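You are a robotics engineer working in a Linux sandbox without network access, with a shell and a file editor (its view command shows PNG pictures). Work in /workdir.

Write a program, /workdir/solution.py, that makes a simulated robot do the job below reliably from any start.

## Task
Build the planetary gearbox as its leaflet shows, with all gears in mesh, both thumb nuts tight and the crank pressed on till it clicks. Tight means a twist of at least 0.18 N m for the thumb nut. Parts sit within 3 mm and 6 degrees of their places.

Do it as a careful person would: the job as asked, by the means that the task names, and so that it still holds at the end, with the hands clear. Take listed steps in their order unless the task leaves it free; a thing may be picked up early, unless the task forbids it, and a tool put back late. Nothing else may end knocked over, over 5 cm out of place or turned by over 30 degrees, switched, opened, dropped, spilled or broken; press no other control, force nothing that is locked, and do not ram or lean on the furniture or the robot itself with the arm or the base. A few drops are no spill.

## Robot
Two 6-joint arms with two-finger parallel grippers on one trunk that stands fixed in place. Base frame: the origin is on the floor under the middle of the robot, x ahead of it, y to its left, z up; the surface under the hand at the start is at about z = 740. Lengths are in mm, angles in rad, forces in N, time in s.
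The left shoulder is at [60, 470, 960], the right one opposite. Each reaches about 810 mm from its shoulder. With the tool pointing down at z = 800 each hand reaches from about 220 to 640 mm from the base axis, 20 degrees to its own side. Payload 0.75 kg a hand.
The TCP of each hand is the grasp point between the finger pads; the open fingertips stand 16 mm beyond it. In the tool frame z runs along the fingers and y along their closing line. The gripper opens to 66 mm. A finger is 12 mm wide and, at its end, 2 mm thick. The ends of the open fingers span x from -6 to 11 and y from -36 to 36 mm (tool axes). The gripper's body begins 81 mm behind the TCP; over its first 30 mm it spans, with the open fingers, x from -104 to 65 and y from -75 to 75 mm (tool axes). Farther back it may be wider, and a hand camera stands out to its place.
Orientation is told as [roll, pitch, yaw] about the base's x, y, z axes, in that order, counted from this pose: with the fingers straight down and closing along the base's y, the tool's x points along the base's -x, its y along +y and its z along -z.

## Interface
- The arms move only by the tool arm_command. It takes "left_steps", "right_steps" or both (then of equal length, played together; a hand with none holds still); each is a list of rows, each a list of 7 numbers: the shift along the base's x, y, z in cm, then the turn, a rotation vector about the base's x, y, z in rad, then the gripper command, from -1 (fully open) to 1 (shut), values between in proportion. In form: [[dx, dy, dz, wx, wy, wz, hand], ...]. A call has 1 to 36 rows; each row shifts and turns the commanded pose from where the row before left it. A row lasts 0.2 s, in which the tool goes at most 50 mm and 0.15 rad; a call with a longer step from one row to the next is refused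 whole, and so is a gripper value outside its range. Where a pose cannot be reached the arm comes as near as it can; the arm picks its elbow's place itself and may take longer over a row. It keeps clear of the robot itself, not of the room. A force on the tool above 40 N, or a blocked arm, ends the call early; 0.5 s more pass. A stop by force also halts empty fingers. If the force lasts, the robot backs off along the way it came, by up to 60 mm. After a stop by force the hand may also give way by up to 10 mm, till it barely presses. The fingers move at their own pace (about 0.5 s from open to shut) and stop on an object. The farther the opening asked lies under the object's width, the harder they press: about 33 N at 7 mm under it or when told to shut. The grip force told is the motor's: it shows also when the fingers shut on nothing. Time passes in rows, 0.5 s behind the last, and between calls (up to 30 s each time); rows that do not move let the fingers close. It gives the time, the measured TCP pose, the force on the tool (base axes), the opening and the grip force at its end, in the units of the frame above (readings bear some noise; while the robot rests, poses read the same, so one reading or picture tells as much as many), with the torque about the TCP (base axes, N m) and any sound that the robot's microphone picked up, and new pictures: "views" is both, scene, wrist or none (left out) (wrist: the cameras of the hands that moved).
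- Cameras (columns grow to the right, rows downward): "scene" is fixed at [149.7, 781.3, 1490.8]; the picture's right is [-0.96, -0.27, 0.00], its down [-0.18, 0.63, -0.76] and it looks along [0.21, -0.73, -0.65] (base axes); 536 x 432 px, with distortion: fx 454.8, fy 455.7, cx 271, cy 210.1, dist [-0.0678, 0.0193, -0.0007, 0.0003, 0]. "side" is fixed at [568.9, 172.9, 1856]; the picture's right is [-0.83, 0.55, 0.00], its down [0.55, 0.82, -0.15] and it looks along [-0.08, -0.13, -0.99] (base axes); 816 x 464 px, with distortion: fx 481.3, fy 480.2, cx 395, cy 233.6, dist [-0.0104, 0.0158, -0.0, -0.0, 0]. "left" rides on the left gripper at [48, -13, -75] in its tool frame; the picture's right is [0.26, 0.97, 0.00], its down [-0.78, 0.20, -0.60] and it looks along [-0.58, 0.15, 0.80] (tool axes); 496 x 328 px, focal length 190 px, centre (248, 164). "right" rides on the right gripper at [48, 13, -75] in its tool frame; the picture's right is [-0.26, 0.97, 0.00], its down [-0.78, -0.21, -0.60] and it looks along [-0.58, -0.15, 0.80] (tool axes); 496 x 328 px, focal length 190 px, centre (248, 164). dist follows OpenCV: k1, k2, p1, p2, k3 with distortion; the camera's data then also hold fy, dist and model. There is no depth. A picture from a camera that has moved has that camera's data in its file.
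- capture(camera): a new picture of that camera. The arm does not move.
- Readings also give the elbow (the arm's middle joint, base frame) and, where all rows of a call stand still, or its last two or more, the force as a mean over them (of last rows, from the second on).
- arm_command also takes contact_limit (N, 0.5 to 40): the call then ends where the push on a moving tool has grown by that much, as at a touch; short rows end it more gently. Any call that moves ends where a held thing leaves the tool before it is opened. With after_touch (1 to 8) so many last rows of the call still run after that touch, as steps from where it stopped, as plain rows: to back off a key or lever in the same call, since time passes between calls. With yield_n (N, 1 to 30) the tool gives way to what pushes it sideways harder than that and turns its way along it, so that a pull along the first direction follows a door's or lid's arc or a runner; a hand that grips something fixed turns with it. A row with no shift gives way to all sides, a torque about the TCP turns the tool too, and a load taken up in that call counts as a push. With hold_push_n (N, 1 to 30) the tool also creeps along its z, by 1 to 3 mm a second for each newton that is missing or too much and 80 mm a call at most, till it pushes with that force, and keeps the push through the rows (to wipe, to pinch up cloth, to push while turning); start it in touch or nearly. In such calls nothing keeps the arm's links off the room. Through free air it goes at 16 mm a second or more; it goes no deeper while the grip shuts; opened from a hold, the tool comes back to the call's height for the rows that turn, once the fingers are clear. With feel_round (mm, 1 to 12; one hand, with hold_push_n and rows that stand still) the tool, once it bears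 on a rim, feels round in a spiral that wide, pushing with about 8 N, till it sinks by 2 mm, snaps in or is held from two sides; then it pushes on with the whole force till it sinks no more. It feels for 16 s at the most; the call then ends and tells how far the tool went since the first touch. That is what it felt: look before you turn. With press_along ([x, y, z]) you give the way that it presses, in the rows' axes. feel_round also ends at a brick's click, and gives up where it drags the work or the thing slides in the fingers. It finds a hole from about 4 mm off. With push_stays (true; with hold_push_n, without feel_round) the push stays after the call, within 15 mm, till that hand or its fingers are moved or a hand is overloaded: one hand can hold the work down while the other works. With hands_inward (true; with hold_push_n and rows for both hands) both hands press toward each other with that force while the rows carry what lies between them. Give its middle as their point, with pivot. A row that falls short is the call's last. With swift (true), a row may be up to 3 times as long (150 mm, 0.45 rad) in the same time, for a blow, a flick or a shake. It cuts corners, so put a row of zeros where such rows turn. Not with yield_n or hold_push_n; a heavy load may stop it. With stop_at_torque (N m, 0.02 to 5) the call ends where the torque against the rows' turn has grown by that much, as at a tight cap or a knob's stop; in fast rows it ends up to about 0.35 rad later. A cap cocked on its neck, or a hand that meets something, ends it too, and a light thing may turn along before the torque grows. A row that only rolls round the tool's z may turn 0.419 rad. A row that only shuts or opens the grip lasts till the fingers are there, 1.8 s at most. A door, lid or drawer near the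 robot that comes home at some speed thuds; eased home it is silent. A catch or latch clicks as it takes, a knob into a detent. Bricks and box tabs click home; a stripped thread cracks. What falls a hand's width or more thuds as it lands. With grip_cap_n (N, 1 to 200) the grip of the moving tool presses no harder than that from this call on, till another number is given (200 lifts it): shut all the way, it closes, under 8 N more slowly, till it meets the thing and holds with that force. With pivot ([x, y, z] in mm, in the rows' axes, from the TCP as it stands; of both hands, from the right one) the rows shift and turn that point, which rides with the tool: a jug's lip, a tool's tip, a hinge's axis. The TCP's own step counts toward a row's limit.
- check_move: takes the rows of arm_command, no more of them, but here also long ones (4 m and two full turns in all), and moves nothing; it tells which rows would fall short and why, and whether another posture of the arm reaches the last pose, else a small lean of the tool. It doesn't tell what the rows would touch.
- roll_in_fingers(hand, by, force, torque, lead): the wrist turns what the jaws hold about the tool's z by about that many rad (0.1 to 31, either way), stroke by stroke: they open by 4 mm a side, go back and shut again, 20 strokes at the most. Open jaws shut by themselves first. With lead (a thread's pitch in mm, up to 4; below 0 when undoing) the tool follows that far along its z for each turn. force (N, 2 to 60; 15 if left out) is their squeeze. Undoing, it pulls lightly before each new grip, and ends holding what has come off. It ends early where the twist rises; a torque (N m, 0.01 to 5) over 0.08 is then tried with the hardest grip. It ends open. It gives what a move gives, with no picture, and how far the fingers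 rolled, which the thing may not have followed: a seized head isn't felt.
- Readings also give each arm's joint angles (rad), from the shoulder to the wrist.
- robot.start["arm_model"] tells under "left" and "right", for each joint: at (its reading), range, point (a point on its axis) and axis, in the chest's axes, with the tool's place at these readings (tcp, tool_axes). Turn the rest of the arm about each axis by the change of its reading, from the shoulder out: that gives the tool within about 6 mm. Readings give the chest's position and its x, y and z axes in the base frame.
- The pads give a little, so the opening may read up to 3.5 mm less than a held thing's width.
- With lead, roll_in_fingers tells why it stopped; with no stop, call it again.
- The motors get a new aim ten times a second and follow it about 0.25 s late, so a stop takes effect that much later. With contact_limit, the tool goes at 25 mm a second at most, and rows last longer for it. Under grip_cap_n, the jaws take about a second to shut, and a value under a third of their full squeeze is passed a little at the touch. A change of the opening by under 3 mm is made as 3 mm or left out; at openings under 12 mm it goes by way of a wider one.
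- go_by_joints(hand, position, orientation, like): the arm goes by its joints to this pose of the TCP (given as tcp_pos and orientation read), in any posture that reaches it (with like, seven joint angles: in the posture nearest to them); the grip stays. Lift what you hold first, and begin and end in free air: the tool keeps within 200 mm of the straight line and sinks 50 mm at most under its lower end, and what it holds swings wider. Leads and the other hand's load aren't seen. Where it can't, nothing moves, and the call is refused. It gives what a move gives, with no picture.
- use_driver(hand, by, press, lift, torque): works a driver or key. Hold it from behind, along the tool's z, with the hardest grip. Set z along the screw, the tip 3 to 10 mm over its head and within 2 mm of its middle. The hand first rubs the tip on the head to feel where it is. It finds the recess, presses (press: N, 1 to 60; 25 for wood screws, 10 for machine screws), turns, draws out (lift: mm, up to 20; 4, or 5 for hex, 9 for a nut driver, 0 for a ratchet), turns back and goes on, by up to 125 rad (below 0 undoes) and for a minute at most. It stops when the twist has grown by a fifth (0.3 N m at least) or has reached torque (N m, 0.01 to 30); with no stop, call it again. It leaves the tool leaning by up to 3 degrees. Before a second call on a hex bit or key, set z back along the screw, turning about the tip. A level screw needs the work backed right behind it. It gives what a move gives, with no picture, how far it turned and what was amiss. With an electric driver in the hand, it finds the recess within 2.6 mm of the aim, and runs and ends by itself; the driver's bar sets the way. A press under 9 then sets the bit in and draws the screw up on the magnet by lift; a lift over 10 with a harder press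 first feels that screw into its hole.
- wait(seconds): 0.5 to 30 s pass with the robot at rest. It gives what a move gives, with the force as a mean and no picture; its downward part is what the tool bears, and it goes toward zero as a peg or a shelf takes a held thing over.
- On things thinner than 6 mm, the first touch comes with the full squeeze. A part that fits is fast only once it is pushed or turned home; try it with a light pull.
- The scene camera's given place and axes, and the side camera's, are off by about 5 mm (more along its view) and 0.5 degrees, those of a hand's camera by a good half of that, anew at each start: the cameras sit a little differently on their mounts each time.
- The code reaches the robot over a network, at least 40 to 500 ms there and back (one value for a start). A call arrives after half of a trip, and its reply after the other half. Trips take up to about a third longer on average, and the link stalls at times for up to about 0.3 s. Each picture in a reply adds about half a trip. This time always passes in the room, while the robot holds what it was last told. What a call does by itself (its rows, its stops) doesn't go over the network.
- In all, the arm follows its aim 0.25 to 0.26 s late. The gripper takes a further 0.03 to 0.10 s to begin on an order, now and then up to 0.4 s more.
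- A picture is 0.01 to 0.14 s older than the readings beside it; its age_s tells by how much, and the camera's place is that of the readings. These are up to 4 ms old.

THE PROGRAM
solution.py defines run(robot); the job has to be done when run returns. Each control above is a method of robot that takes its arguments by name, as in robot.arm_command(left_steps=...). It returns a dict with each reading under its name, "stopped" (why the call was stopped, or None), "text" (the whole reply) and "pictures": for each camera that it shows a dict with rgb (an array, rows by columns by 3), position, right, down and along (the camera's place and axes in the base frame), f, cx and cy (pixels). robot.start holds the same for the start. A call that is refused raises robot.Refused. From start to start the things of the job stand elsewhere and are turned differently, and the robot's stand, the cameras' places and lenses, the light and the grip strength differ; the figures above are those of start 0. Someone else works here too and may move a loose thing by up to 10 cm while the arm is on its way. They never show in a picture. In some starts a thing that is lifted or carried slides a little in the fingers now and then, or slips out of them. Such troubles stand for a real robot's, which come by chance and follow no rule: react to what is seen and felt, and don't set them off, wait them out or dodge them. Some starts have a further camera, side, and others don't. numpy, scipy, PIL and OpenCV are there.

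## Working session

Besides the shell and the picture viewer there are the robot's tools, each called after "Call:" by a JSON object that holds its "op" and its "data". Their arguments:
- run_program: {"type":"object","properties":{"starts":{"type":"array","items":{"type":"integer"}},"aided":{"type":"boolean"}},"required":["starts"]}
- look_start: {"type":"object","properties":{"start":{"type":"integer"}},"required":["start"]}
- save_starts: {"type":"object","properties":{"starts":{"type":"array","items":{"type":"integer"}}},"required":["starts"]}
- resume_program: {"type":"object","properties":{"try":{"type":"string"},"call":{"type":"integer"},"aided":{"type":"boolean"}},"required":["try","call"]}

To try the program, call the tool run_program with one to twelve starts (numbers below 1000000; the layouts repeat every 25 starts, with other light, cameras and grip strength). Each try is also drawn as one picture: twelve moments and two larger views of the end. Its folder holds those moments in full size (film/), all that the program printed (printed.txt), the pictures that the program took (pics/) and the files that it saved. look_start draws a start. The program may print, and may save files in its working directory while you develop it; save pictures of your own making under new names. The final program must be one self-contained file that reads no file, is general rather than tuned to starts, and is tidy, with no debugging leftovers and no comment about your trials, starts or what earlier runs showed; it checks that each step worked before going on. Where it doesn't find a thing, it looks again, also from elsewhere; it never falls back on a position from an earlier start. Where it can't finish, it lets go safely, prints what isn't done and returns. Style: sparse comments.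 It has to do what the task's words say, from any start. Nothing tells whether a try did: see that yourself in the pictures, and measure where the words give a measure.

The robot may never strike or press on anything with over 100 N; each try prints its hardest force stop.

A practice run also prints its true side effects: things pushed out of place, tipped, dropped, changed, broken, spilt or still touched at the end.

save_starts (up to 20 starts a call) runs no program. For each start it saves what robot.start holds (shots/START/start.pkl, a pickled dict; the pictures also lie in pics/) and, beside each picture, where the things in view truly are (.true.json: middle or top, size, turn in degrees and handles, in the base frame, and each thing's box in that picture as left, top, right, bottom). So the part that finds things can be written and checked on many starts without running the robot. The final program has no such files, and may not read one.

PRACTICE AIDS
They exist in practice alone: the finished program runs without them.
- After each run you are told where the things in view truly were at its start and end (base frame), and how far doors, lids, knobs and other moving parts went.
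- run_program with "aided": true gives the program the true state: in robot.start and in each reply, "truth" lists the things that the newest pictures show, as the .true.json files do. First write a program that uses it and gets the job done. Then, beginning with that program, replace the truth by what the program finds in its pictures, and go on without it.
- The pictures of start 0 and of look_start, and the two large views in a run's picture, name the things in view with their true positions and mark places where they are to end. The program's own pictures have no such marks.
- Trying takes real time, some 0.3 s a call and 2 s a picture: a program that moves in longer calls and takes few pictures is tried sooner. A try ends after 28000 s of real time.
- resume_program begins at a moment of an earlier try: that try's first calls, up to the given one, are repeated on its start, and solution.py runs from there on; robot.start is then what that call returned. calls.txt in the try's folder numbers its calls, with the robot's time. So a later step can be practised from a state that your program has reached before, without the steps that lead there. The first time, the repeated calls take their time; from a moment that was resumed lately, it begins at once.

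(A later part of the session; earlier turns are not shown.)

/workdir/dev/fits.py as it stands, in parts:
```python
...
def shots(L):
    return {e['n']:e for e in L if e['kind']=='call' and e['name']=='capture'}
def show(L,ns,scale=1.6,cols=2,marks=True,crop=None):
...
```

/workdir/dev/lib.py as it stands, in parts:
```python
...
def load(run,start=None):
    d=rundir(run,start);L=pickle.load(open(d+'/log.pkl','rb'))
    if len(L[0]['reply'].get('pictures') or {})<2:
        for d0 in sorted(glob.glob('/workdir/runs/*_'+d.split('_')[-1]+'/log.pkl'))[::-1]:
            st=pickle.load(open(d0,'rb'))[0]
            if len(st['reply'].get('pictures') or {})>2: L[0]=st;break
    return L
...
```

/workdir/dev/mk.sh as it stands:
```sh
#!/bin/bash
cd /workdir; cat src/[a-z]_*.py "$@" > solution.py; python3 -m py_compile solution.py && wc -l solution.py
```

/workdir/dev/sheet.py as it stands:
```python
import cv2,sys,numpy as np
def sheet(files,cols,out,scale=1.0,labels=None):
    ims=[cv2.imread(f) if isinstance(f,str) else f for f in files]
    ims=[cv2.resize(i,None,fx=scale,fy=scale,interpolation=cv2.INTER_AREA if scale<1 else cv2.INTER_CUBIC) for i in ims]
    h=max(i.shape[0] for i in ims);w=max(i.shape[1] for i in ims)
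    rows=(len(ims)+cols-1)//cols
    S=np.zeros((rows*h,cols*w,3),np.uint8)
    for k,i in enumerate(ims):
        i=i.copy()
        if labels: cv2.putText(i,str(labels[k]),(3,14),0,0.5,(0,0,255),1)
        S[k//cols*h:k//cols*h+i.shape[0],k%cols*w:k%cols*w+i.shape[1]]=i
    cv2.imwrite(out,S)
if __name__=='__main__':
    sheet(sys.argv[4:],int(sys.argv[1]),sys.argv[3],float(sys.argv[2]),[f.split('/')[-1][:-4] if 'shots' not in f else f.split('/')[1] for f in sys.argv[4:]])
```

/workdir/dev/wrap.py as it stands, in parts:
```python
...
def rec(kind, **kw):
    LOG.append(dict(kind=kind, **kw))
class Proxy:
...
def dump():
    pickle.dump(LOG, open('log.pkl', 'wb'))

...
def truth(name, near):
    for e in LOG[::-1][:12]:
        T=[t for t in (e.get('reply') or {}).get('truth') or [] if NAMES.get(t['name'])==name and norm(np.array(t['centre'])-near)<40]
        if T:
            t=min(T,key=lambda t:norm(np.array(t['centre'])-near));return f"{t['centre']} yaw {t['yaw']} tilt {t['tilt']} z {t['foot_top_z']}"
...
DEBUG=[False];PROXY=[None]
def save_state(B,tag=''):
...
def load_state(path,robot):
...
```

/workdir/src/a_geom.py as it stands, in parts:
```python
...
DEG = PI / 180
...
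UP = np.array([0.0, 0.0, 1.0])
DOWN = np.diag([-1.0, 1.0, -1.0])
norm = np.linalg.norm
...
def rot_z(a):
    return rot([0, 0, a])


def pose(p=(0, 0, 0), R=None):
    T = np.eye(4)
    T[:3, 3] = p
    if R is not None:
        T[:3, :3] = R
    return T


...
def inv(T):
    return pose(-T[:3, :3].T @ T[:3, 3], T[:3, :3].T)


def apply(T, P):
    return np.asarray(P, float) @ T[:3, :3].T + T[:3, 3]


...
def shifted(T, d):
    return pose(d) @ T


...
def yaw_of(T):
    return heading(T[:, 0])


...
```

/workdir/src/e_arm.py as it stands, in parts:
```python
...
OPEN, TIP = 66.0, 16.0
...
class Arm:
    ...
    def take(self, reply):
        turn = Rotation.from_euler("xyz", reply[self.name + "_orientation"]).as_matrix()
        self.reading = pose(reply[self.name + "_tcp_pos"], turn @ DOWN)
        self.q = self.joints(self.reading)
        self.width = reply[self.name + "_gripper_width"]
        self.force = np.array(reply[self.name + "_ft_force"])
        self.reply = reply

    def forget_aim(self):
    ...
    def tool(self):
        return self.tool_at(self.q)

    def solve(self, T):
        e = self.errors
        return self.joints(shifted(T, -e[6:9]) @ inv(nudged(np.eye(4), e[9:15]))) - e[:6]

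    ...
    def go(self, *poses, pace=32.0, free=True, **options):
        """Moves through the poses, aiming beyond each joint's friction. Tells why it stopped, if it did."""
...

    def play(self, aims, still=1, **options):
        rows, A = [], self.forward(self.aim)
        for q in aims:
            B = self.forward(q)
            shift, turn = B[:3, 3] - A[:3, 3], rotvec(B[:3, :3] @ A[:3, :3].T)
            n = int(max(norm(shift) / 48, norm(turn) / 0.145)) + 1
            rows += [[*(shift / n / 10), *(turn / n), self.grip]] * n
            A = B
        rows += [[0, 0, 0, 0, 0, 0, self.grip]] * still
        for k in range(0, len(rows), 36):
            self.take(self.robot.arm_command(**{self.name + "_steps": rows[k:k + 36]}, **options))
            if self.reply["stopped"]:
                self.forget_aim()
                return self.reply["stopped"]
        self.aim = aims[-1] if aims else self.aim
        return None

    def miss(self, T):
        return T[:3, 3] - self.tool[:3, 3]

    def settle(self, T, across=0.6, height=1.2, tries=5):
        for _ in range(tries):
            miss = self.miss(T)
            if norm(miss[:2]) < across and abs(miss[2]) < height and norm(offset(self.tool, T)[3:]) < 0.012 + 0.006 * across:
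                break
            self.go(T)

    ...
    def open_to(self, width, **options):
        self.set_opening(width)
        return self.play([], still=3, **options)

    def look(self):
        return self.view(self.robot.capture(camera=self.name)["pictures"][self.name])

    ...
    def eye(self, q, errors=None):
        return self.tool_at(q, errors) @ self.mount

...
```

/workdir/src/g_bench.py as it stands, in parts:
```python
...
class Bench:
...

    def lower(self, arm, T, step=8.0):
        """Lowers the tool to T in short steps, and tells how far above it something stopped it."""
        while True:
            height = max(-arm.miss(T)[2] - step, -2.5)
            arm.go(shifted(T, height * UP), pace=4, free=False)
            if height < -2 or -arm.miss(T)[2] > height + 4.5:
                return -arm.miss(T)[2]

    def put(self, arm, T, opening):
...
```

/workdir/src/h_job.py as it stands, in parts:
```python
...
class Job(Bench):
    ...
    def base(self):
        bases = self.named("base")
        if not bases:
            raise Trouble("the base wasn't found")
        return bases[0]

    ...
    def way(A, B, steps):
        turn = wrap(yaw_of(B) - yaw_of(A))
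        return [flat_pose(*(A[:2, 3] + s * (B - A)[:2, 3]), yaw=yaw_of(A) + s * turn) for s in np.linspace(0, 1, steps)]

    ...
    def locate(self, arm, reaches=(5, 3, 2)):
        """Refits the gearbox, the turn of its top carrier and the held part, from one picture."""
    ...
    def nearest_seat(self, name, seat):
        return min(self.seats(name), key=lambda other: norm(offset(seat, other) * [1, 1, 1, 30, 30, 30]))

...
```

```bash
cd /workdir; python3 - <<'E'
exec(open('/workdir/dev/lib.py').read())
L=load(17)
print([ e['n'] for e in L if e['kind']=='call' and e['name']=='capture'])
for e in L:
    if e['kind']=='call' and (e['n'] in (652,653,654,660,700,701,702,703,704,900,901) or e['n']>1028) and e['name']!='capture':
        r=e['reply'];print(e['n'],e['name'],[ (k,len(v)) for k,v in e['args'].items() if 'steps' in k],r['left_tcp_pos'],np.array(r['left_joint angles']),r['left_gripper_width'],r['left_ft_torque'],r['stopped'])
E
```

```text
[654, 656, 658, 661, 663, 665, 672, 1032, 1034, 1036, 1038, 1040, 1042]
652 arm_command [('right_steps', 20)] [296.3, 447.4, 946.9] [ 0.05 -0.33  0.    2.3   0.06  1.16  0.06] 16.7 [0.01, -0.02, -0.01] None
653 arm_command [('left_steps', 11)] [347.5, 370.8, 800.9] [ 0.31  0.23  0.    2.26  0.07  0.68 -0.07] 65.9 [0.01, -0.09, -0.01] None
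660 arm_command [('left_steps', 21)] [386.1, 53.6, 877.4] [ 0.88  0.7   0.    1.12  0.06  1.33 -0.04] 24.6 [-0.07, -0.05, 0.02] None
700 arm_command [('left_steps', 5)] [390.4, 53.0, 845.5] [ 0.88  0.74  0.    1.16  0.06  1.23 -0.05] 24.0 [0.11, 0.2, -0.01] None
701 arm_command [('left_steps', 5)] [390.5, 53.0, 845.5] [ 0.88  0.73  0.    1.17  0.06  1.23 -0.05] 23.8 [0.2, 0.01, 0.03] None
702 arm_command [('left_steps', 5)] [390.4, 53.0, 845.5] [ 0.88  0.74  0.    1.16  0.06  1.23 -0.05] 23.8 [-0.03, -0.04, 0.06] None
703 arm_command [('left_steps', 5)] [390.3, 53.1, 845.4] [ 0.88  0.73  0.    1.17  0.06  1.23 -0.05] 23.8 [-0.05, -0.01, -0.03] None
704 arm_command [('left_steps', 5)] [390.3, 53.0, 845.4] [ 0.88  0.74  0.    1.16  0.06  1.24 -0.05] 23.8 [-0.08, 0.03, -0.01] None
900 arm_command [('left_steps', 5)] [390.3, 53.3, 844.9] [ 0.88  0.74  0.    1.17  0.05  1.23 -0.04] 23.2 [-0.09, -0.04, 0.0] None
901 arm_command [('left_steps', 5)] [390.4, 53.3, 844.9] [ 0.88  0.74  0.    1.17  0.05  1.23 -0.04] 23.2 [0.06, 0.23, -0.04] None
1029 arm_command [('left_steps', 5)] [392.4, 53.7, 844.5] [ 0.88  0.75  0.    1.15  0.04  1.24 -0.04] 23.2 [0.05, 0.11, 0.0] None
1030 arm_command [('left_steps', 5)] [392.4, 53.6, 844.5] [ 0.88  0.74  0.    1.15  0.04  1.24 -0.04] 23.2 [0.07, 0.11, -0.02] None
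1031 arm_command [('left_steps', 5)] [391.4, 53.5, 845.2] [ 0.88  0.74  0.    1.15  0.04  1.25 -0.04] 23.2 [0.03, 0.02, 0.01] None
1033 roll_in_fingers [] [392.3, 53.5, 841.4] [ 0.88  0.74  0.    1.16  0.06  1.22 -1.9 ] 57.2 [-0.04, -0.01, 0.08] None
1035 roll_in_fingers [] [390.8, 56.2, 838.6] [ 0.87  0.75  0.    1.16  0.06  1.24 -2.58] 39.7 [0.0, -0.07, 0.08] None
1037 roll_in_fingers [] [391.6, 56.4, 839.4] [ 0.88  0.75  0.    1.16  0.05  1.24 -2.29] 23.8 [-0.12, -0.05, 0.08] the arm has no room for the strokes
1039 roll_in_fingers [] [390.8, 53.7, 841.7] [ 0.89  0.75  0.    1.16  0.04  1.23 -2.58] 65.9 [0.03, 0.01, 0.08] None
1041 roll_in_fingers [] [388.9, 54.9, 842.1] [ 0.89  0.73  0.    1.19  0.03  1.21 -2.55] 65.9 [-0.04, -0.03, 0.03] None
```

```bash
cd /workdir; python3 - <<'E'
exec(open('/workdir/dev/lib.py').read())
L=load(16)
n=0
for e in L:
    if e['kind']=='call':
        n=e['n']
        if n in (286,288,290,616,618,620): 
            h='left' if n<300 else 'right';print(n,e['reply'][h+'_tcp_pos'],e['reply'][h+'_orientation'],e['reply'][h+'_ft_force'])
    if e['kind']=='go' and (283<=n<=296 or 612<=n<=630) :
        print(n,e['hand'][0],'q-aim',((e['q']-e['aim'])*1e3).round(),'lagmean',(e['lag'].mean(0)*1e3).round(),'miss',e['miss'].round(1))
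E
```

```text
283 l q-aim [-4. 44.  2. -1.  7. -2.] lagmean [ 2. 31.  0. -2.  6.  3.] miss [-0.3  0.9 -0.2]
284 l q-aim [ 2. 16.  4. -2.  6.  1.] lagmean [ 2. 31.  0. -3.  7.  3.] miss [-0.3 -0.7  0.1]
285 l q-aim [ 2. 18.  4. -3.  6.  1.] lagmean [ 2. 30.  0. -2.  6.  3.] miss [ 0.3  0.6 -0.8]
286 [305.2, -5.6, 859.3] [-0.042, -0.023, -1.471] [-0.4, 1.6, 6.1]
286 l q-aim [  2.  12. -13.  -4.  19.  10.] lagmean [ 2. 31.  0. -3.  7.  4.] miss [ 0.7 -0.8  5.3]
288 [303.5, -4.1, 797.0] [-0.021, 0.021, -1.483] [-0.8, 1.5, 0.7]
290 [303.1, -3.9, 797.2] [-0.024, 0.023, -1.482] [-0.4, 1.7, -0.6]
291 l q-aim [ 2. 41. 21. -3. -1. 13.] lagmean [ 2. 31.  0. -3.  7.  4.] miss [-1.5  2.6 -3.3]
293 l q-aim [ 2. 25. 11.  2. -9.  1.] lagmean [ 2. 28. 14. -2.  1.  7.] miss [2.1 0.1 4. ]
294 r q-aim [-5. 14. 18. -7. -9.  8.] lagmean [ 1. 13.  9. -5. -3. -1.] miss [-2.  -3.5 -6.7]
296 r q-aim [-6. 14.  7. -3.  1. -2.] lagmean [-0. 24. 14. -8. -5.  3.] miss [-0.2  0.3 -0.4]
612 r q-aim [ 2. 13. 17. -7. -6. -2.] lagmean [ 1. 29.  7. -7. -4.  3.] miss [-1.1 -0.4  0.1]
613 r q-aim [ 6. 13. 17. -7. -5. -3.] lagmean [ 1. 28.  9. -7. -4.  2.] miss [-0.6 -0.4 -0.4]
614 r q-aim [ 7. 12. 19. -7. -7. -4.] lagmean [ 1. 28. 10. -7. -4.  2.] miss [-0.3 -0.1 -0.4]
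615 r q-aim [ 2. 13.  6. -6. -5. -2.] lagmean [ 1. 27. 12. -7. -4.  1.] miss [-0.3  0.6 -0.4]
616 [346.6, 7.5, 841.2] [0.005, -0.042, 2.194] [-2.0, -2.6, 9.2]
616 r q-aim [ 6.  3. -3. -3.  7.  2.] lagmean [ 1. 27. 12. -7. -4.  1.] miss [0.6 1.6 8. ]
618 [349.0, 4.9, 827.6] [-0.016, -0.054, 2.194] [3.2, 5.1, 3.0]
620 [349.3, 5.2, 827.6] [-0.019, -0.054, 2.195] [2.7, 4.5, 1.3]
621 r q-aim [  2.  45.  22. -10. -10.   8.] lagmean [ 1. 27. 12. -7. -4.  1.] miss [-0.1 -0.5 -3.2]
623 r q-aim [ 1. 19.  3. -1. -4. -3.] lagmean [ 1. 30. 15. -7. -8.  3.] miss [ 1.9 -0.6 -0.1]
625 r q-aim [-6. 22. -4. -2.  3. -8.] lagmean [-3. 33. 10. -1. -6. -6.] miss [0.5 1.4 0.1]
626 r q-aim [ 7. 46. -1. -8. -3.  3.] lagmean [-1. 36.  3. -3. -0. -4.] miss [0.6 1.  1.5]
628 r q-aim [  7.  20.  10. -11.  -1.   5.] lagmean [ 0. 34.  4. -4. -2. -3.] miss [ 0.2 -0.1  0.1]
```

```bash
cd /workdir; ls runs/017_start13; python3 - <<'E'
s=open('/workdir/src/g_bench.py').read()
s=s.replace('''        while True:
            height = max(-arm.miss(T)[2] - step, -2.5)
            arm.go(shifted(T, height * UP), pace=4, free=False)
            if height < -2 or -arm.miss(T)[2] > height + 4.5:
                return -arm.miss(T)[2]
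''','''        while True:
            height = max(-arm.miss(T)[2] - 8, -2.5)
            arm.go(shifted(T, height * UP), pace=4, free=False)
            if height < -2 or -arm.miss(T)[2] > height + 4.5:
                return -arm.miss(T)[2]
''').replace("def lower(self, arm, T, step=8.0):","def lower(self, arm, T):")
open('/workdir/src/g_bench.py','w').write(s)
s=open('/workdir/src/e_arm.py').read()
s=s.replace("        self.reply = reply\n","        self.twist = np.dot(reply[self.name + \"_ft_torque\"], self.reading[:3, 2])\n        self.reply = reply\n")
s=s.replace("def play(self, aims, still=1, **options):","def play(self, aims, still=1, turning=0.145, **options):").replace("norm(turn) / 0.145","norm(turn) / turning")
s=s.replace("    def miss(self, T):",'''    def roll(self, angle, step=0.4, **options):
        """Turns the tool about its z by the last joint alone."""
        n = int(abs(angle) / step) + 1
        return self.play([self.aim + np.eye(6)[5] * self.side * angle * k / n for k in range(1, n + 1)], turning=0.41, **options)

    def miss(self, T):''')
open('/workdir/src/e_arm.py','w').write(s)
E
cat > dev/t6.py <<'E'
def info(r): return [l for l in r['text'].split('\n') if not l.startswith(('left','right','chest'))]
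def run(robot):
    robot=PROXY[0]=Proxy(robot);rec('start',reply=robot.start)
    try:
        f=sorted(glob.glob('/workdir/runs/017_start13/state6*.pkl'))[0]
        B=load_state(f,robot);DEBUG[0]=True;robot.n=int(f[-7:-4])
        a=next(a for a in B.arms if a.held);part=a.held
        seat=B.nearest_seat('nut',inv(B.base.T)@a.tool@a.carried)
        T=B.base.T@seat@inv(a.carried)
        def say(tag): print(tag,robot.n,'miss',a.miss(T).round(1),'q5 %.2f lag %.0f tw %.2f w %.1f g %.0f'%(a.q[5],1e3*(a.q[5]-a.aim[5]),a.twist,a.width,a.reply[a.name+'_finger_force']),(a.reply['stopped'] or '')[:60])
        B.lower(a,T);B.locate(a);say('down');print(truth('nut',part.middle))
        a.roll(2.7-a.side*a.q[5],0.3);say('first')
        for k in range(10):
            a.open_to(34);a.roll(-2.7-a.side*a.q[5]);a.look();say('back');print(truth('nut',part.middle))
            a.open_to(0,grip_cap_n=10);a.play([],still=3)
            st=a.roll(2.7-a.side*a.q[5],0.3,stop_at_torque=0.1);say('fwd')
            if st: break
        a.open_to(34);a.roll(-a.side*a.q[5]);a.open_to(0,grip_cap_n=200);say('grip');save_state(B)
        for k in range(14):
            a.roll(0.03,0.02,still=2);say('t')
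            if abs(a.twist)>0.5: break
        a.open_to(34);a.look();print(truth('nut',part.middle),truth('base',B.base.middle))
    finally: dump()
import glob
E
dev/mk.sh dev/wrap.py dev/t6.py
```

```text
calls.txt
film
film.png
log.pkl
pics
printed.txt
solution.py
state1032.pkl
state673.pkl
1575 solution.py
```

Call:
{"op": "resume_program", "data": {"try": "017_start13", "call": 673, "aided": true}}

```text
start 13: the program ran to its end; ended at 1352 s after 84 calls; force stops 0; side effects: none; picture: runs/018_start13/film.png
truly, at the start (base frame, mm): gearbox base middle [413.0, 14.0, 786.0], turned 82.0 degrees; thrust bearing middle [542.0, -314.0, 744.0], turned 108.0 degrees; pulley carrier middle [587.0, -77.0, 755.0], turned -160.0 degrees; geared carrier middle [647.0, -373.0, 756.0], turned 57.0 degrees; ring gear middle [533.0, 231.0, 750.0], turned -115.0 degrees; ring gear middle [356.0, 192.0, 750.0], turned -10.0 degrees; planet gear middle [572.0, -260.0, 747.0], turned 17.0 degrees; planet gear middle [406.0, -216.0, 747.0], turned -60.0 degrees; planet gear middle [380.0, -352.0, 747.0], turned 99.0 degrees; planet gear middle [338.0, -183.0, 747.0], turned -160.0 degrees; planet gear middle [473.0, -159.0, 747.0], turned -129.0 degrees; planet gear middle [313.0, -265.0, 747.0], turned -156.0 degrees; sun gear middle [586.0, -189.0, 758.0], turned 72.0 degrees; bridge bar middle [307.0, 22.0, 744.0], turned -86.0 degrees; thumb nut middle [612.0, 24.0, 747.0], turned 153.0 degrees; thumb nut middle [347.0, 371.0, 747.0], turned -120.0 degrees
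truly, at the end (base frame, mm): gearbox base middle [362.0, -17.0, 786.0], turned 35.0 degrees; geared carrier middle [355.0, -18.0, 792.0], turned -172.0 degrees; ring gear middle [361.0, -17.0, 781.0], turned -145.0 degrees; ring gear middle [361.0, -17.0, 801.0], turned 35.0 degrees; planet gear middle [372.0, 10.0, 803.0], turned 43.0 degrees; planet gear middle [332.0, -21.0, 803.0], turned 71.0 degrees; planet gear middle [380.0, -40.0, 803.0], turned 132.0 degrees; sun gear middle [361.0, -17.0, 814.0], turned 169.0 degrees; bridge bar middle [361.0, -17.0, 815.0], turned -145.0 degrees; thumb nut middle [612.0, 24.0, 747.0], turned 153.0 degrees; thumb nut middle [413.0, 18.0, 830.0], turned 154.0 degrees; hand crank middle [272.0, -108.0, 750.0], turned -166.0 degrees; gearbox leaflet middle [748.0, -4.0, 873.0], turned -88.0 degrees; teal t-shirt middle [453.0, -730.0, 770.0], its own corners (two of the hem, then the upper outer ends) [[376.0, -709.0, 742.0], [442.0, -759.0, 744.0], [441.0, -816.0, 741.0], [398.0, -641.0, 741.0]], the middle of its top edge [552.0, -755.0, 749.0], 18% lying open
 18.0, 830.0] yaw -13.0 tilt 0 z [823.0, 837.0]
fwd 696 miss [ 3.6 -1.6 10.6] q5 -2.68 lag 16 tw -0.09 w 0.0 g 6 
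back 699 miss [4.3 0.8 8.8] q5 2.68 lag -4 tw 0.10 w 34.0 g 0 
[411.0, 18.0, 830.0] yaw -31.0 tilt 0 z [823.0, 837.0]
fwd 702 miss [ 4.5 -0.4 10.3] q5 -2.68 lag 11 tw -0.08 w 0.0 g 18 
back 705 miss [ 4.1 -0.2  9.6] q5 2.68 lag -5 tw 0.11 w 34.0 g 0 
[411.0, 18.0, 830.0] yaw -70.0 tilt 0 z [823.0, 837.0]
fwd 708 miss [ 3.6 -0.9 10.1] q5 -2.68 lag 18 tw -0.07 w 0.0 g 16 
back 711 miss [ 5.   0.1 10.3] q5 2.68 lag -5 tw 0.08 w 34.0 g 0 
[412.0, 18.0, 830.0] yaw -112.0 tilt 0 z [823.0, 837.0]
fwd 714 miss [ 4.8 -1.2 11.1] q5 -2.69 lag 12 tw -0.03 w 0.0 g 6 
back 717 miss [ 3.6 -0.7  9.2] q5 2.69 lag -4 tw 0.06 w 34.0 g 0 
[412.0, 18.0, 830.0] yaw -119.0 tilt 0 z [823.0, 837.0]
fwd 720 miss [ 3.1 -1.1 10.1] q5 -2.69 lag 9 tw -0.11 w 0.0 g 14 
back 723 miss [ 5.6 -0.  11.4] q5 2.69 lag -4 tw 0.12 w 34.0 g 0 
[412.0, 18.0, 830.0] yaw -157.0 tilt 0 z [823.0, 837.0]
fwd 726 miss [ 5.4 -2.  10.7] q5 -2.68 lag 17 tw -0.04 w 0.0 g 18 
back 729 miss [3.1 0.5 7.8] q5 2.68 lag -4 tw 0.11 w 34.0 g 0 
[412.0, 18.0, 830.0] yaw 175.0 tilt 0 z [823.0, 837.0]
fwd 732 miss [ 3.5 -1.9 10.6] q5 -2.69 lag 12 tw -0.08 w 0.0 g 18 
back 735 miss [4.9 0.1 9.7] q5 2.69 lag -0 tw 0.06 w 34.0 g 0 
[413.0, 18.0, 830.0] yaw 155.0 tilt 0 z [823.0, 837.0]
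fwd 738 miss [ 4.2 -0.1 10.5] q5 -2.69 lag 12 tw -0.03 w 0.0 g 14 
grip 741 miss [ 4.5 -1.1  8.6] q5 -0.01 lag -0 tw 0.06 w 0.0 g 24 
t 742 miss [ 4.3 -1.   8.6] q5 -0.03 lag 12 tw -0.06 w 0.0 g 24 
t 743 miss [ 4.  -0.8  8.4] q5 -0.05 lag 13 tw -0.08 w 0.0 g 25 
t 744 miss [ 4.  -0.6  8.4] q5 -0.09 lag 11 tw -0.07 w 0.0 g 24 
t 745 miss [ 3.9 -0.6  8.5] q5 -0.11 lag 14 tw -0.08 w 0.0 g 24 
t 746 miss [ 3.8 -0.5  8.5] q5 -0.15 lag 9 tw -0.07 w 0.0 g 24 
t 747 miss [ 3.7 -0.3  8.5] q5 -0.17 lag 14 tw -0.08 w 0.0 g 24 
t 748 miss [ 3.7 -0.2  8.6] q5 -0.21 lag 8 tw -0.07 w 0.0 g 25 
t 749 miss [ 3.8 -0.   8.6] q5 -0.23 lag 14 tw -0.05 w 0.0 g 24 
t 750 miss [ 3.7 -0.   8.6] q5 -0.27 lag 9 tw -0.06 w 0.0 g 24 
t 751 miss [ 3.8 -0.   8.7] q5 -0.29 lag 14 tw -0.05 w 0.0 g 24 
t 752 miss [3.5 0.3 8.8] q5 -0.32 lag 13 tw -0.06 w 0.0 g 24 
t 753 miss [3.5 0.3 8.9] q5 -0.35 lag 13 tw -0.07 w 0.0 g 25 
t 754 miss [ 4.5 -1.4  8.9] q5 -0.38 lag 14 tw -0.08 w 0.0 g 24 
t 755 miss [ 3.9 -0.   8.7] q5 -0.42 lag 10 tw -0.03 w 0.0 g 24 
[413.0, 18.0, 830.0] yaw 154.0 tilt 0 z [823.0, 837.0] [362.0, -17.0, 786.0] yaw 35.0 tilt 0 z [740.0, 832.0]
```

```bash
cd /workdir; head -12 runs/018_start13/printed.txt; python3 - <<'E'
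exec(open('/workdir/dev/fits.py').read().split("if __name__")[0])
L=load(18);ns=sorted(shots(L));print(ns)
for e in L:
    if e['kind']=='call' and e['n']<692 and e['name']!='capture':
        r=e['reply'];print(e['n'],len(e['args']['left_steps']),r['left_tcp_pos'],r['left_orientation'],r['left_gripper_width'],r['left_ft_force'],r['left_ft_torque'])
show(L,ns[:4],1.3,2,False)
E
```

```text
down 677 miss [-0.4  0.3 -3.5] q5 -0.05 lag 7 tw -0.05 w 24.6 g 31 
[391.0, 51.0, 832.0] yaw -153.0 tilt 0 z [825.0, 839.0]
first 678 miss [ 0.5 -1.2 -2.7] q5 -2.69 lag 20 tw -0.10 w 24.0 g 30 
back 681 miss [-2.  -6.2  5.3] q5 2.69 lag -2 tw 0.20 w 33.5 g 0 
[391.0, 51.0, 832.0] yaw 69.0 tilt 0 z [825.0, 839.0]
fwd 684 miss [ 1.9 -3.1  5.4] q5 -2.69 lag 16 tw -0.12 w 23.5 g 8 
back 687 miss [ 2.4 -0.4  8.1] q5 2.68 lag -2 tw 0.08 w 33.5 g 0 
[408.0, 18.0, 831.0] yaw 61.0 tilt 0 z [824.0, 838.0]
fwd 690 miss [ 4.8 -3.4 12.1] q5 -2.69 lag 11 tw -0.07 w 0.0 g 16 
back 693 miss [ 3.6 -1.5 10.6] q5 2.69 lag -4 tw 0.09 w 34.0 g 0 
[410.0, 18.0, 830.0] yaw -13.0 tilt 0 z [823.0, 837.0]
fwd 696 miss [ 3.6 -1.6 10.6] q5 -2.68 lag 16 tw -0.09 w 0.0 g 6 
[677, 681, 687, 693, 699, 705, 711, 717, 723, 729, 735, 757]
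674 6 [390.0, 52.6, 850.8] [-0.054, -0.014, -0.909] 24.6 [0.4, -0.1, 1.6] [0.07, -0.01, 0.06]
675 6 [390.5, 52.9, 845.7] [-0.054, -0.012, -0.908] 24.6 [0.5, -1.3, 10.0] [0.03, 0.23, -0.06]
676 5 [390.5, 52.9, 845.6] [-0.054, -0.016, -0.906] 24.6 [-6.3, 6.5, 9.2] [-0.06, -0.07, 0.06]
678 10 [390.4, 53.0, 844.8] [0.054, -0.003, 2.732] 24.0 [-1.0, 1.7, 11.8] [0.13, 0.14, 0.09]
679 3 [390.2, 53.0, 838.9] [0.053, -0.007, 2.723] 33.5 [-0.7, 0.8, 1.0] [0.05, -0.01, 0.06]
680 15 [392.2, 57.7, 836.8] [0.044, 0.03, 1.836] 33.5 [3.7, 0.0, 7.4] [0.06, 0.27, -0.21]
682 3 [390.1, 55.6, 836.8] [0.045, 0.033, 1.838] 24.8 [1.4, 0.1, 5.5] [0.05, 0.22, -0.11]
683 3 [390.1, 55.6, 836.8] [0.045, 0.033, 1.838] 24.8 [1.3, 0.6, 5.9] [0.05, 0.23, -0.11]
684 19 [389.0, 54.9, 836.7] [0.049, -0.016, 2.733] 23.5 [0.8, 0.2, 6.4] [0.06, 0.03, 0.12]
685 3 [390.6, 55.4, 836.7] [0.049, -0.011, 2.733] 33.2 [2.4, -1.0, 5.6] [0.01, 0.14, -0.01]
686 15 [387.9, 52.0, 834.0] [0.044, 0.035, 1.82] 33.5 [2.0, -1.7, -0.6] [-0.01, 0.07, -0.08]
688 3 [386.9, 53.2, 833.5] [0.046, 0.028, 1.826] 0.0 [-0.1, 0.1, -0.4] [0.02, 0.01, 0.0]
689 3 [386.9, 53.2, 833.5] [0.046, 0.028, 1.826] 0.0 [-0.5, 0.7, 0.8] [0.0, 0.01, -0.01]
690 19 [386.1, 55.1, 830.0] [0.045, -0.024, 2.723] 0.0 [-1.6, 2.3, -0.2] [-0.02, 0.02, 0.07]
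691 3 [386.2, 54.3, 830.2] [0.049, -0.023, 2.717] 34.0 [0.2, 0.3, -0.9] [0.02, 0.01, 0.07]
```

View /workdir/dev/v/a.png

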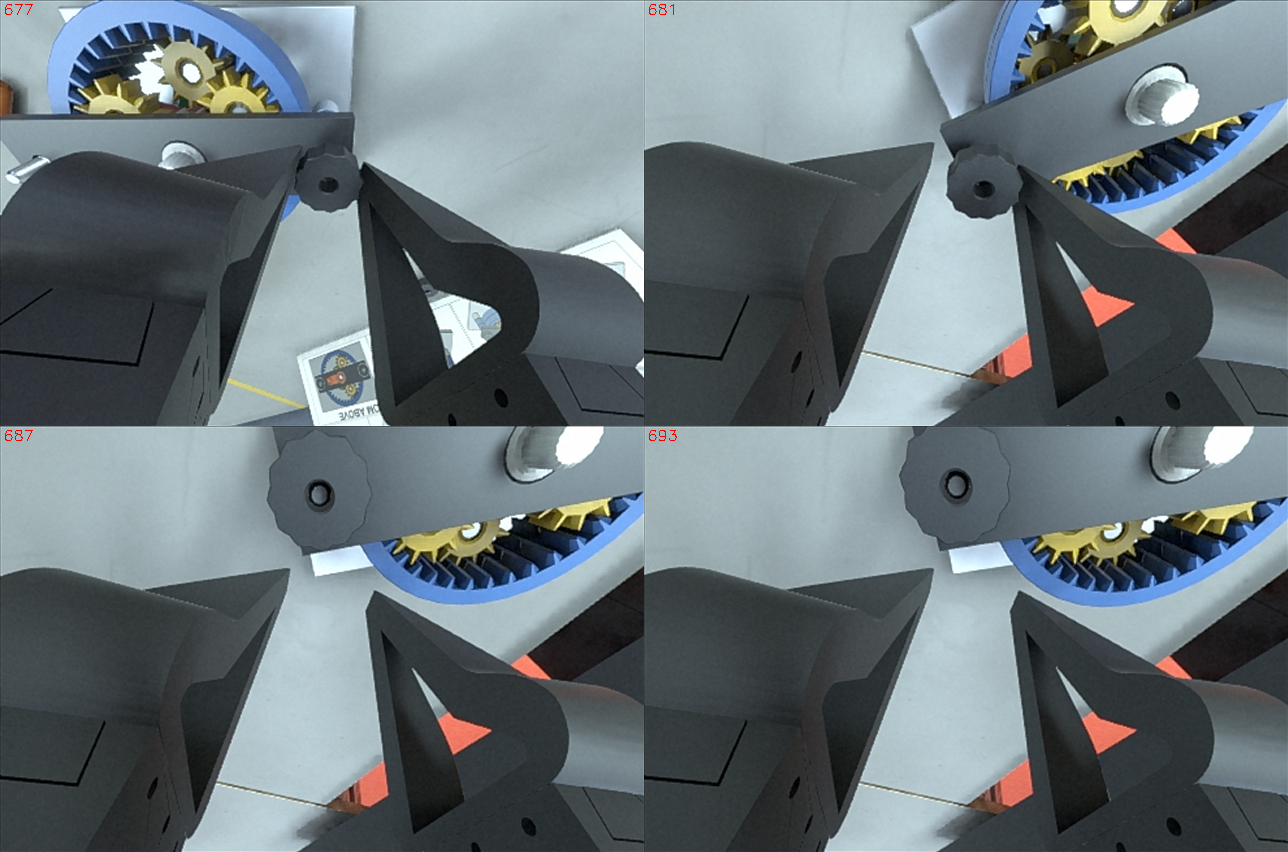

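```bash
cd /workdir; python3 - <<'E'
s=open('/workdir/src/e_arm.py').read()
s=s.replace("    def miss(self, T):",'''    def relax(self, T=None):
        """Aims so that the arm would rest at T, or where it is, without pushing either way."""
        self.play([(self.q if T is None else self.solve(T)) - self.lag.mean(0)])

    def miss(self, T):''')
open('/workdir/src/e_arm.py','w').write(s)
E
cat > dev/t6.py <<'E'
def info(r): return [l for l in r['text'].split('\n') if not l.startswith(('left','right','chest'))]
def run(robot):
    robot=PROXY[0]=Proxy(robot);rec('start',reply=robot.start)
    try:
        f=sorted(glob.glob('/workdir/runs/017_start13/state6*.pkl'))[0]
        B=load_state(f,robot);DEBUG[0]=True;robot.n=int(f[-7:-4])
        a=next(a for a in B.arms if a.held);part=a.held
        seat=B.nearest_seat('nut',inv(B.base.T)@a.tool@a.carried)
        T=B.base.T@shifted(seat,4*UP)@inv(a.carried)
        def say(tag): print(tag,robot.n,a.miss(T).round(1),'q5 %.2f lag %.0f tw %.2f w %.1f g %.0f'%(a.q[5],1e3*(a.q[5]-a.aim[5]),a.twist,a.width,a.reply[a.name+'_finger_force']),(a.reply['stopped'] or '')[:60])
        B.lower(a,T);B.locate(a);say('down');print(truth('nut',part.middle))
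        a.roll(2.6-a.side*a.q[5],0.3);say('first')
        for k in range(12):
            a.relax();a.open_to(38);a.held=None;part.seat=seat;a.roll(-2.6-a.side*a.q[5]);B.locate(a);say('back');print(truth('nut',part.middle),'base',(B.base.T[:2,3]).round(1),round(yaw_of(B.base.T)/DEG,1))
            T=pose(apply(B.base.T,[*seat[:2,3],87+TIP]),rot_z(yaw_of(a.tool@DOWN))@DOWN)
            a.settle(T,0.6,1.2);a.relax(T)
            a.open_to(0,grip_cap_n=9);a.play([],still=3)
            st=a.roll(2.6-a.side*a.q[5],0.3);say('fwd')
            if abs(a.q[5]-a.aim[5])>0.033: break
        a.relax();a.open_to(38);a.roll(-a.side*a.q[5]);B.locate(a)
        T=pose(apply(B.base.T,[*seat[:2,3],87+TIP]),rot_z(yaw_of(a.tool@DOWN))@DOWN)
        a.settle(T,0.6,1.2);a.relax(T);a.open_to(0,grip_cap_n=200);say('grip');save_state(B)
        for k in range(10):
            a.roll(0.02,0.03,still=2);say('t')
            if abs(a.twist)>0.6: break
        a.relax();a.open_to(38);a.look();print(truth('nut',part.middle),truth('base',B.base.middle))
    finally: dump()
import glob
E
dev/mk.sh dev/wrap.py dev/t6.py
```

```text
1583 solution.py
```

Call:
{"op": "resume_program", "data": {"try": "017_start13", "call": 673, "aided": true}}

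```text
start 13: the program crashed; ended at 1156 s after 8 calls; force stops 0; side effects: none; picture: runs/019_start13/film.png
truly, at the start (base frame, mm): gearbox base middle [413.0, 14.0, 786.0], turned 82.0 degrees; thrust bearing middle [542.0, -314.0, 744.0], turned 108.0 degrees; pulley carrier middle [587.0, -77.0, 755.0], turned -160.0 degrees; geared carrier middle [647.0, -373.0, 756.0], turned 57.0 degrees; ring gear middle [533.0, 231.0, 750.0], turned -115.0 degrees; ring gear middle [356.0, 192.0, 750.0], turned -10.0 degrees; planet gear middle [572.0, -260.0, 747.0], turned 17.0 degrees; planet gear middle [406.0, -216.0, 747.0], turned -60.0 degrees; planet gear middle [380.0, -352.0, 747.0], turned 99.0 degrees; planet gear middle [338.0, -183.0, 747.0], turned -160.0 degrees; planet gear middle [473.0, -159.0, 747.0], turned -129.0 degrees; planet gear middle [313.0, -265.0, 747.0], turned -156.0 degrees; sun gear middle [586.0, -189.0, 758.0], turned 72.0 degrees; bridge bar middle [307.0, 22.0, 744.0], turned -86.0 degrees; thumb nut middle [612.0, 24.0, 747.0], turned 153.0 degrees; thumb nut middle [347.0, 371.0, 747.0], turned -120.0 degrees
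truly, at the end (base frame, mm): gearbox base middle [352.0, 3.0, 786.0], turned 52.0 degrees; pulley carrier middle [352.0, -4.0, 774.0], turned -98.0 degrees; geared carrier middle [346.0, 0.0, 792.0], turned -154.0 degrees; ring gear middle [352.0, 2.0, 781.0], turned -128.0 degrees; ring gear middle [352.0, 3.0, 801.0], turned 52.0 degrees; planet gear middle [355.0, 32.0, 803.0], turned 60.0 degrees; planet gear middle [380.0, 14.0, 783.0], turned 95.0 degrees; planet gear middle [325.0, -10.0, 803.0], turned 87.0 degrees; planet gear middle [348.0, -27.0, 783.0], turned -114.0 degrees; planet gear middle [377.0, -14.0, 803.0], turned 151.0 degrees; planet gear middle [329.0, 21.0, 783.0], turned 126.0 degrees; sun gear middle [352.0, 3.0, 814.0], turned -173.0 degrees; bridge bar middle [352.0, 3.0, 815.0], turned -128.0 degrees; thumb nut middle [612.0, 24.0, 747.0], turned 153.0 degrees; thumb nut middle [391.0, 51.0, 831.0], turned 60.0 degrees; hand crank middle [272.0, -108.0, 750.0], turned -166.0 degrees
down 676 [-0.2  0.3  0.2] q5 -0.05 lag 4 tw -0.05 w 24.6 g 30 
[391.0, 51.0, 832.0] yaw -153.0 tilt 0 z [825.0, 839.0]
first 677 [ 1.  -1.2  0.9] q5 -2.59 lag 17 tw -0.09 w 24.3 g 31 
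back 681 [ 2.  -1.2  4. ] q5 2.59 lag -4 tw 0.07 w 38.3 g 0 
[391.0, 51.0, 831.0] yaw 60.0 tilt 0 z [824.0, 838.0] base [350.2   3.1] 51.7
Traceback (most recent call last):
  File "solution.py", line 1570, in run
    T=pose(apply(B.base.T,[*seat[:2,3],87+TIP]),rot_z(yaw_of(a.tool@DOWN))@DOWN)
                                                             ~~~~~~^~~~~
ValueError: matmul: Input operand 1 has a mismatch in its core dimension 0, with gufunc signature (n?,k),(k,m?)->(n?,m?) (size 3 is different from 4)
```

```bash
cd /workdir; head -c 1500 runs/019_start13/printed.txt
```

```text
down 676 [-0.2  0.3  0.2] q5 -0.05 lag 4 tw -0.05 w 24.6 g 30 
[391.0, 51.0, 832.0] yaw -153.0 tilt 0 z [825.0, 839.0]
first 677 [ 1.  -1.2  0.9] q5 -2.59 lag 17 tw -0.09 w 24.3 g 31 
back 681 [ 2.  -1.2  4. ] q5 2.59 lag -4 tw 0.07 w 38.3 g 0 
[391.0, 51.0, 831.0] yaw 60.0 tilt 0 z [824.0, 838.0] base [350.2   3.1] 51.7
Traceback (most recent call last):
  File "solution.py", line 1570, in run
    T=pose(apply(B.base.T,[*seat[:2,3],87+TIP]),rot_z(yaw_of(a.tool@DOWN))@DOWN)
                                                             ~~~~~~^~~~~
ValueError: matmul: Input operand 1 has a mismatch in its core dimension 0, with gufunc signature (n?,k),(k,m?)->(n?,m?) (size 3 is different from 4)
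```

```bash
cd /workdir; sed -i 's/yaw_of(a.tool@DOWN)/yaw_of(a.tool[:3,:3]@DOWN)/' dev/t6.py; dev/mk.sh dev/wrap.py dev/t6.py
```

```text
1583 solution.py
```

Call:
{"op": "resume_program", "data": {"try": "017_start13", "call": 673, "aided": true}}

```text
start 13: the program crashed; ended at 1317 s after 94 calls; force stops 0; side effects: gb nut2 is still touched; picture: runs/020_start13/film.png
truly, at the start (base frame, mm): gearbox base middle [413.0, 14.0, 786.0], turned 82.0 degrees; thrust bearing middle [542.0, -314.0, 744.0], turned 108.0 degrees; pulley carrier middle [587.0, -77.0, 755.0], turned -160.0 degrees; geared carrier middle [647.0, -373.0, 756.0], turned 57.0 degrees; ring gear middle [533.0, 231.0, 750.0], turned -115.0 degrees; ring gear middle [356.0, 192.0, 750.0], turned -10.0 degrees; planet gear middle [572.0, -260.0, 747.0], turned 17.0 degrees; planet gear middle [406.0, -216.0, 747.0], turned -60.0 degrees; planet gear middle [380.0, -352.0, 747.0], turned 99.0 degrees; planet gear middle [338.0, -183.0, 747.0], turned -160.0 degrees; planet gear middle [473.0, -159.0, 747.0], turned -129.0 degrees; planet gear middle [313.0, -265.0, 747.0], turned -156.0 degrees; sun gear middle [586.0, -189.0, 758.0], turned 72.0 degrees; bridge bar middle [307.0, 22.0, 744.0], turned -86.0 degrees; thumb nut middle [612.0, 24.0, 747.0], turned 153.0 degrees; thumb nut middle [347.0, 371.0, 747.0], turned -120.0 degrees
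truly, at the end (base frame, mm): gearbox base middle [374.0, 26.0, 786.0], turned 49.0 degrees; pulley carrier middle [373.0, 19.0, 774.0], turned -101.0 degrees; geared carrier middle [368.0, 24.0, 792.0], turned -157.0 degrees; ring gear middle [374.0, 26.0, 781.0], turned -131.0 degrees; ring gear middle [374.0, 27.0, 801.0], turned 49.0 degrees; planet gear middle [378.0, 56.0, 803.0], turned 57.0 degrees; planet gear middle [402.0, 36.0, 783.0], turned 93.0 degrees; planet gear middle [347.0, 15.0, 803.0], turned 85.0 degrees; planet gear middle [369.0, -3.0, 783.0], turned -117.0 degrees; planet gear middle [398.0, 8.0, 803.0], turned 147.0 degrees; planet gear middle [352.0, 45.0, 783.0], turned 123.0 degrees; sun gear middle [374.0, 26.0, 814.0], turned -175.0 degrees; bridge bar middle [374.0, 27.0, 815.0], turned -131.0 degrees; thumb nut middle [612.0, 24.0, 747.0], turned 153.0 degrees; thumb nut middle [415.0, 73.0, 826.0], turned 172.0 degrees; hand crank middle [272.0, -108.0, 750.0], turned -166.0 degrees
.0] yaw -153.0 tilt 0 z [825.0, 839.0]
first 677 [ 0.9 -1.1  0.9] q5 -2.59 lag 18 tw -0.10 w 24.3 g 31 
back 681 [ 1.2 -0.8  2.6] q5 2.59 lag 1 tw 0.06 w 38.3 g 0 
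[391.0, 51.0, 831.0] yaw 60.0 tilt 0 z [824.0, 838.0] base [350.5   2.9] 51.7
fwd 688 [ 0.1 -1.   0.5] q5 -2.58 lag 24 tw -0.12 w 23.5 g 9 
back 692 [-0.9  0.8  0. ] q5 2.60 lag 3 tw 0.08 w 37.5 g 0 
[391.0, 53.0, 831.0] yaw 138.0 tilt 0 z [824.0, 838.0] base [350.9   4.2] 52.1
fwd 701 [-0.6 -1.   0.8] q5 -2.58 lag 23 tw -0.11 w 25.4 g 8 
back 705 [-1.6  0.4  0.4] q5 2.60 lag 2 tw 0.08 w 38.6 g 0 
[392.0, 54.0, 830.0] yaw -158.0 tilt 0 z [823.0, 837.0] base [352.    5.4] 52.0
fwd 710 [ 0.8 -2.3  0.7] q5 -2.59 lag 17 tw -0.11 w 23.8 g 6 
back 714 [ 0.3 -0.5 -0.1] q5 2.59 lag -4 tw 0.09 w 37.8 g 0 
[393.0, 57.0, 829.0] yaw -86.0 tilt 0 z [822.0, 836.0] base [352.9   7.8] 52.2
fwd 721 [ 0.4 -1.5  0.1] q5 -2.58 lag 23 tw -0.07 w 25.4 g 8 
back 725 [-1.1 -0.2 -2.4] q5 2.60 lag -1 tw 0.07 w 38.3 g 0 
[394.0, 58.0, 828.0] yaw -22.0 tilt 0 z [821.0, 835.0] base [353.8   9.6] 52.1
fwd 730 [ 0.5 -1.8  1.1] q5 -2.59 lag 18 tw -0.13 w 23.8 g 6 
back 734 [ 0.8 -0.6  0.4] q5 2.60 lag 2 tw 0.08 w 37.8 g 0 
[394.0, 60.0, 827.0] yaw 49.0 tilt 0 z [820.0, 834.0] base [354.4  11.4] 52.5
fwd 740 [ 0.9 -1.3  0.3] q5 -2.58 lag 19 tw -0.12 w 25.4 g 8 
back 744 [-0.8  0.6 -3.9] q5 2.60 lag 2 tw 0.04 w 38.6 g 0 
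[394.0, 62.0, 827.0] yaw 114.0 tilt 0 z [820.0, 834.0] base [355.1  13. ] 52.8
fwd 750 [-0.3 -1.  -1. ] q5 -2.58 lag 22 tw -0.13 w 23.8 g 6 
back 754 [-1.7  0.9 -3.6] q5 2.59 lag 0 tw 0.06 w 37.8 g 0 
[395.0, 64.0, 826.0] yaw -173.0 tilt 0 z [819.0, 833.0] base [356.1  14.2] 52.8
fwd 763 [-3.3 -3.9 -4. ] q5 -0.37 lag 7 tw -0.01 w 0.0 g 11 stopped in row 11 (left hand): the held thing left the tool;
Traceback (most recent call last):
  File "solution.py", line 1569, in run
    a.relax();a.open_to(38);a.held=None;part.seat=seat;a.roll(-2.6-a.side*a.q[5]);B.locate(a);say('back');print(truth('nut',part.middle),'base',(B.base.T[:2,3]).round(1),round(yaw_of(B.base.T)/DEG,1))
                                                                                  ~~~~~~~~^^^
  File "solution.py", line 1438, in locate
    raise Trouble("the base isn't where it was")
<run_path>.Trouble: the base isn't where it was
```

```bash
cd /workdir; head -c -1900 runs/020_start13/printed.txt | tail -n +4
```

```text
back 681 [ 1.2 -0.8  2.6] q5 2.59 lag 1 tw 0.06 w 38.3 g 0 
[391.0, 51.0, 831.0] yaw 60.0 tilt 0 z [824.0, 838.0] base [350.5   2.9] 51.7
fwd 688 [ 0.1 -1.   0.5] q5 -2.58 lag 24 tw -0.12 w 23.5 g 9 
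back 692 [-0.9  0.8  0. ] q5 2.60 lag 3 tw 0.08 w 37.5 g 0 
[391.0, 53.0, 831.0] yaw 138.0 tilt 0 z [824.0, 838.0] base [350.9   4.2] 52.1
fwd 701 [-0.6 -1.   0.8] q5 -2.58 lag 23 tw -0.11 w 25.4 g 8 
back 705 [-1.6  0.4  0.4] q5 2.60 lag 2 tw 0.08 w 38.6 g 0 
[392.0, 54.0, 830.0] yaw -158.0 til
```

```bash
cd /workdir; python3 - <<'E'
s=open('dev/t6.py').read()
s=s.replace("for k in range(12):","for k in range(7):").replace(";say('back');print(truth('nut',part.middle),'base',(B.base.T[:2,3]).round(1),round(yaw_of(B.base.T)/DEG,1))","").replace(";say('fwd')","").replace(";say('first')","").replace(";say('down');print(truth('nut',part.middle))","")
s=s.replace("a.roll(-a.side*a.q[5]);B.locate(a)","a.roll(-2.5-a.side*a.q[5]);B.locate(a)")
s=s.replace("""        for k in range(10):
            a.roll(0.02,0.03,still=2);say('t')
            if abs(a.twist)>0.6: break
""","""        for k in range(40):
            a.roll(0.1,0.05,still=2)
            if abs(a.q[5]-a.aim[5])>0.026 or k%5==0:
                a.look();say('t');print(truth('nut',part.middle)[-38:-24],truth('base',B.base.middle)[:30])
                if abs(a.q[5]-a.aim[5])>0.026: cnt+=1
            if abs(a.twist)>0.7 or cnt>9: break
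""").replace("a.relax();a.open_to(38);a.roll(-2.5","cnt=0;a.relax();a.open_to(38);a.roll(-2.5")
open('dev/t6.py','w').write(s)
E
dev/mk.sh dev/wrap.py dev/t6.py
```

```text
1586 solution.py
```

Call:
{"op": "resume_program", "data": {"try": "017_start13", "call": 673, "aided": true}}

```text
start 13: the program crashed; ended at 1364 s after 126 calls; force stops 0; side effects: gb nut2 is still touched; picture: runs/021_start13/film.png
truly, at the start (base frame, mm): gearbox base middle [413.0, 14.0, 786.0], turned 82.0 degrees; thrust bearing middle [542.0, -314.0, 744.0], turned 108.0 degrees; pulley carrier middle [587.0, -77.0, 755.0], turned -160.0 degrees; geared carrier middle [647.0, -373.0, 756.0], turned 57.0 degrees; ring gear middle [533.0, 231.0, 750.0], turned -115.0 degrees; ring gear middle [356.0, 192.0, 750.0], turned -10.0 degrees; planet gear middle [572.0, -260.0, 747.0], turned 17.0 degrees; planet gear middle [406.0, -216.0, 747.0], turned -60.0 degrees; planet gear middle [380.0, -352.0, 747.0], turned 99.0 degrees; planet gear middle [338.0, -183.0, 747.0], turned -160.0 degrees; planet gear middle [473.0, -159.0, 747.0], turned -129.0 degrees; planet gear middle [313.0, -265.0, 747.0], turned -156.0 degrees; sun gear middle [586.0, -189.0, 758.0], turned 72.0 degrees; bridge bar middle [307.0, 22.0, 744.0], turned -86.0 degrees; thumb nut middle [612.0, 24.0, 747.0], turned 153.0 degrees; thumb nut middle [347.0, 371.0, 747.0], turned -120.0 degrees
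truly, at the end (base frame, mm): gearbox base middle [319.0, 50.0, 786.0], turned 17.0 degrees; pulley carrier middle [314.0, 45.0, 774.0], turned -133.0 degrees; geared carrier middle [312.0, 51.0, 792.0], turned 171.0 degrees; ring gear middle [319.0, 50.0, 781.0], turned -163.0 degrees; ring gear middle [319.0, 51.0, 801.0], turned 17.0 degrees; planet gear middle [338.0, 74.0, 803.0], turned 24.0 degrees; planet gear middle [289.0, 55.0, 803.0], turned 53.0 degrees; planet gear middle [329.0, 22.0, 803.0], turned 113.0 degrees; planet gear middle [310.0, 79.0, 783.0], turned 90.0 degrees; sun gear middle [319.0, 50.0, 814.0], turned 153.0 degrees; bridge bar middle [320.0, 51.0, 815.0], turned -163.0 degrees; thumb nut middle [612.0, 24.0, 747.0], turned 153.0 degrees; thumb nut middle [379.0, 68.0, 826.0], turned 114.0 degrees; hand crank middle [272.0, -108.0, 750.0], turned -166.0 degrees; gearbox leaflet middle [748.0, -4.0, 873.0], turned -88.0 degrees; teal t-shirt middle [453.0, -730.0, 770.0], its own corners (two of the hem, then the upper outer ends) [[376.0, -709.0, 742.0], [442.0, -759.0, 744.0], [441.0, -816.0, 741.0], [398.0, -641.0, 741.0]], the middle of its top edge [552.0, -755.0, 749.0], 18% lying open
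grip 767 [-1.4 -1.3 -1.3] q5 2.49 lag 5 tw 0.00 w 24.8 g 31 
t 769 [-2.  -1.4 -1.3] q5 2.40 lag 13 tw -0.22 w 24.8 g 31 
6.0] yaw 176.0 [357.0, 5.0, 786.0] yaw 51.0 t
t 775 [-4.4 -3.1 -1.4] q5 1.89 lag 11 tw -0.05 w 24.0 g 31 
6.0] yaw 161.0 [356.0, 6.0, 786.0] yaw 51.0 t
t 781 [-5.2 -1.9 -2.1] q5 1.40 lag 20 tw -0.41 w 23.2 g 32 
6.0] yaw 148.0 [348.0, 10.0, 786.0] yaw 46.0 
t 787 [ 3.8  5.6 -1.8] q5 0.90 lag 19 tw -0.44 w 23.2 g 31 
6.0] yaw 121.0 [323.0, 29.0, 786.0] yaw 22.0 
t 793 [-1.   3.4 -2.2] q5 0.39 lag 9 tw -0.13 w 18.6 g 31 
6.0] yaw 111.0 [323.0, 29.0, 786.0] yaw 22.0 
t 799 [-4.2  2.2 -2.3] q5 -0.10 lag 12 tw -0.05 w 0.0 g 22 
Traceback (most recent call last):
  File "solution.py", line 1581, in run
    a.look();say('t');print(truth('nut',part.middle)[-38:-24],truth('base',B.base.middle)[:30])
                                                              ~~~~~~~~~~~~~~~~~~~~~~~~~~~^^^^^
TypeError: 'NoneType' object is not subscriptable
```

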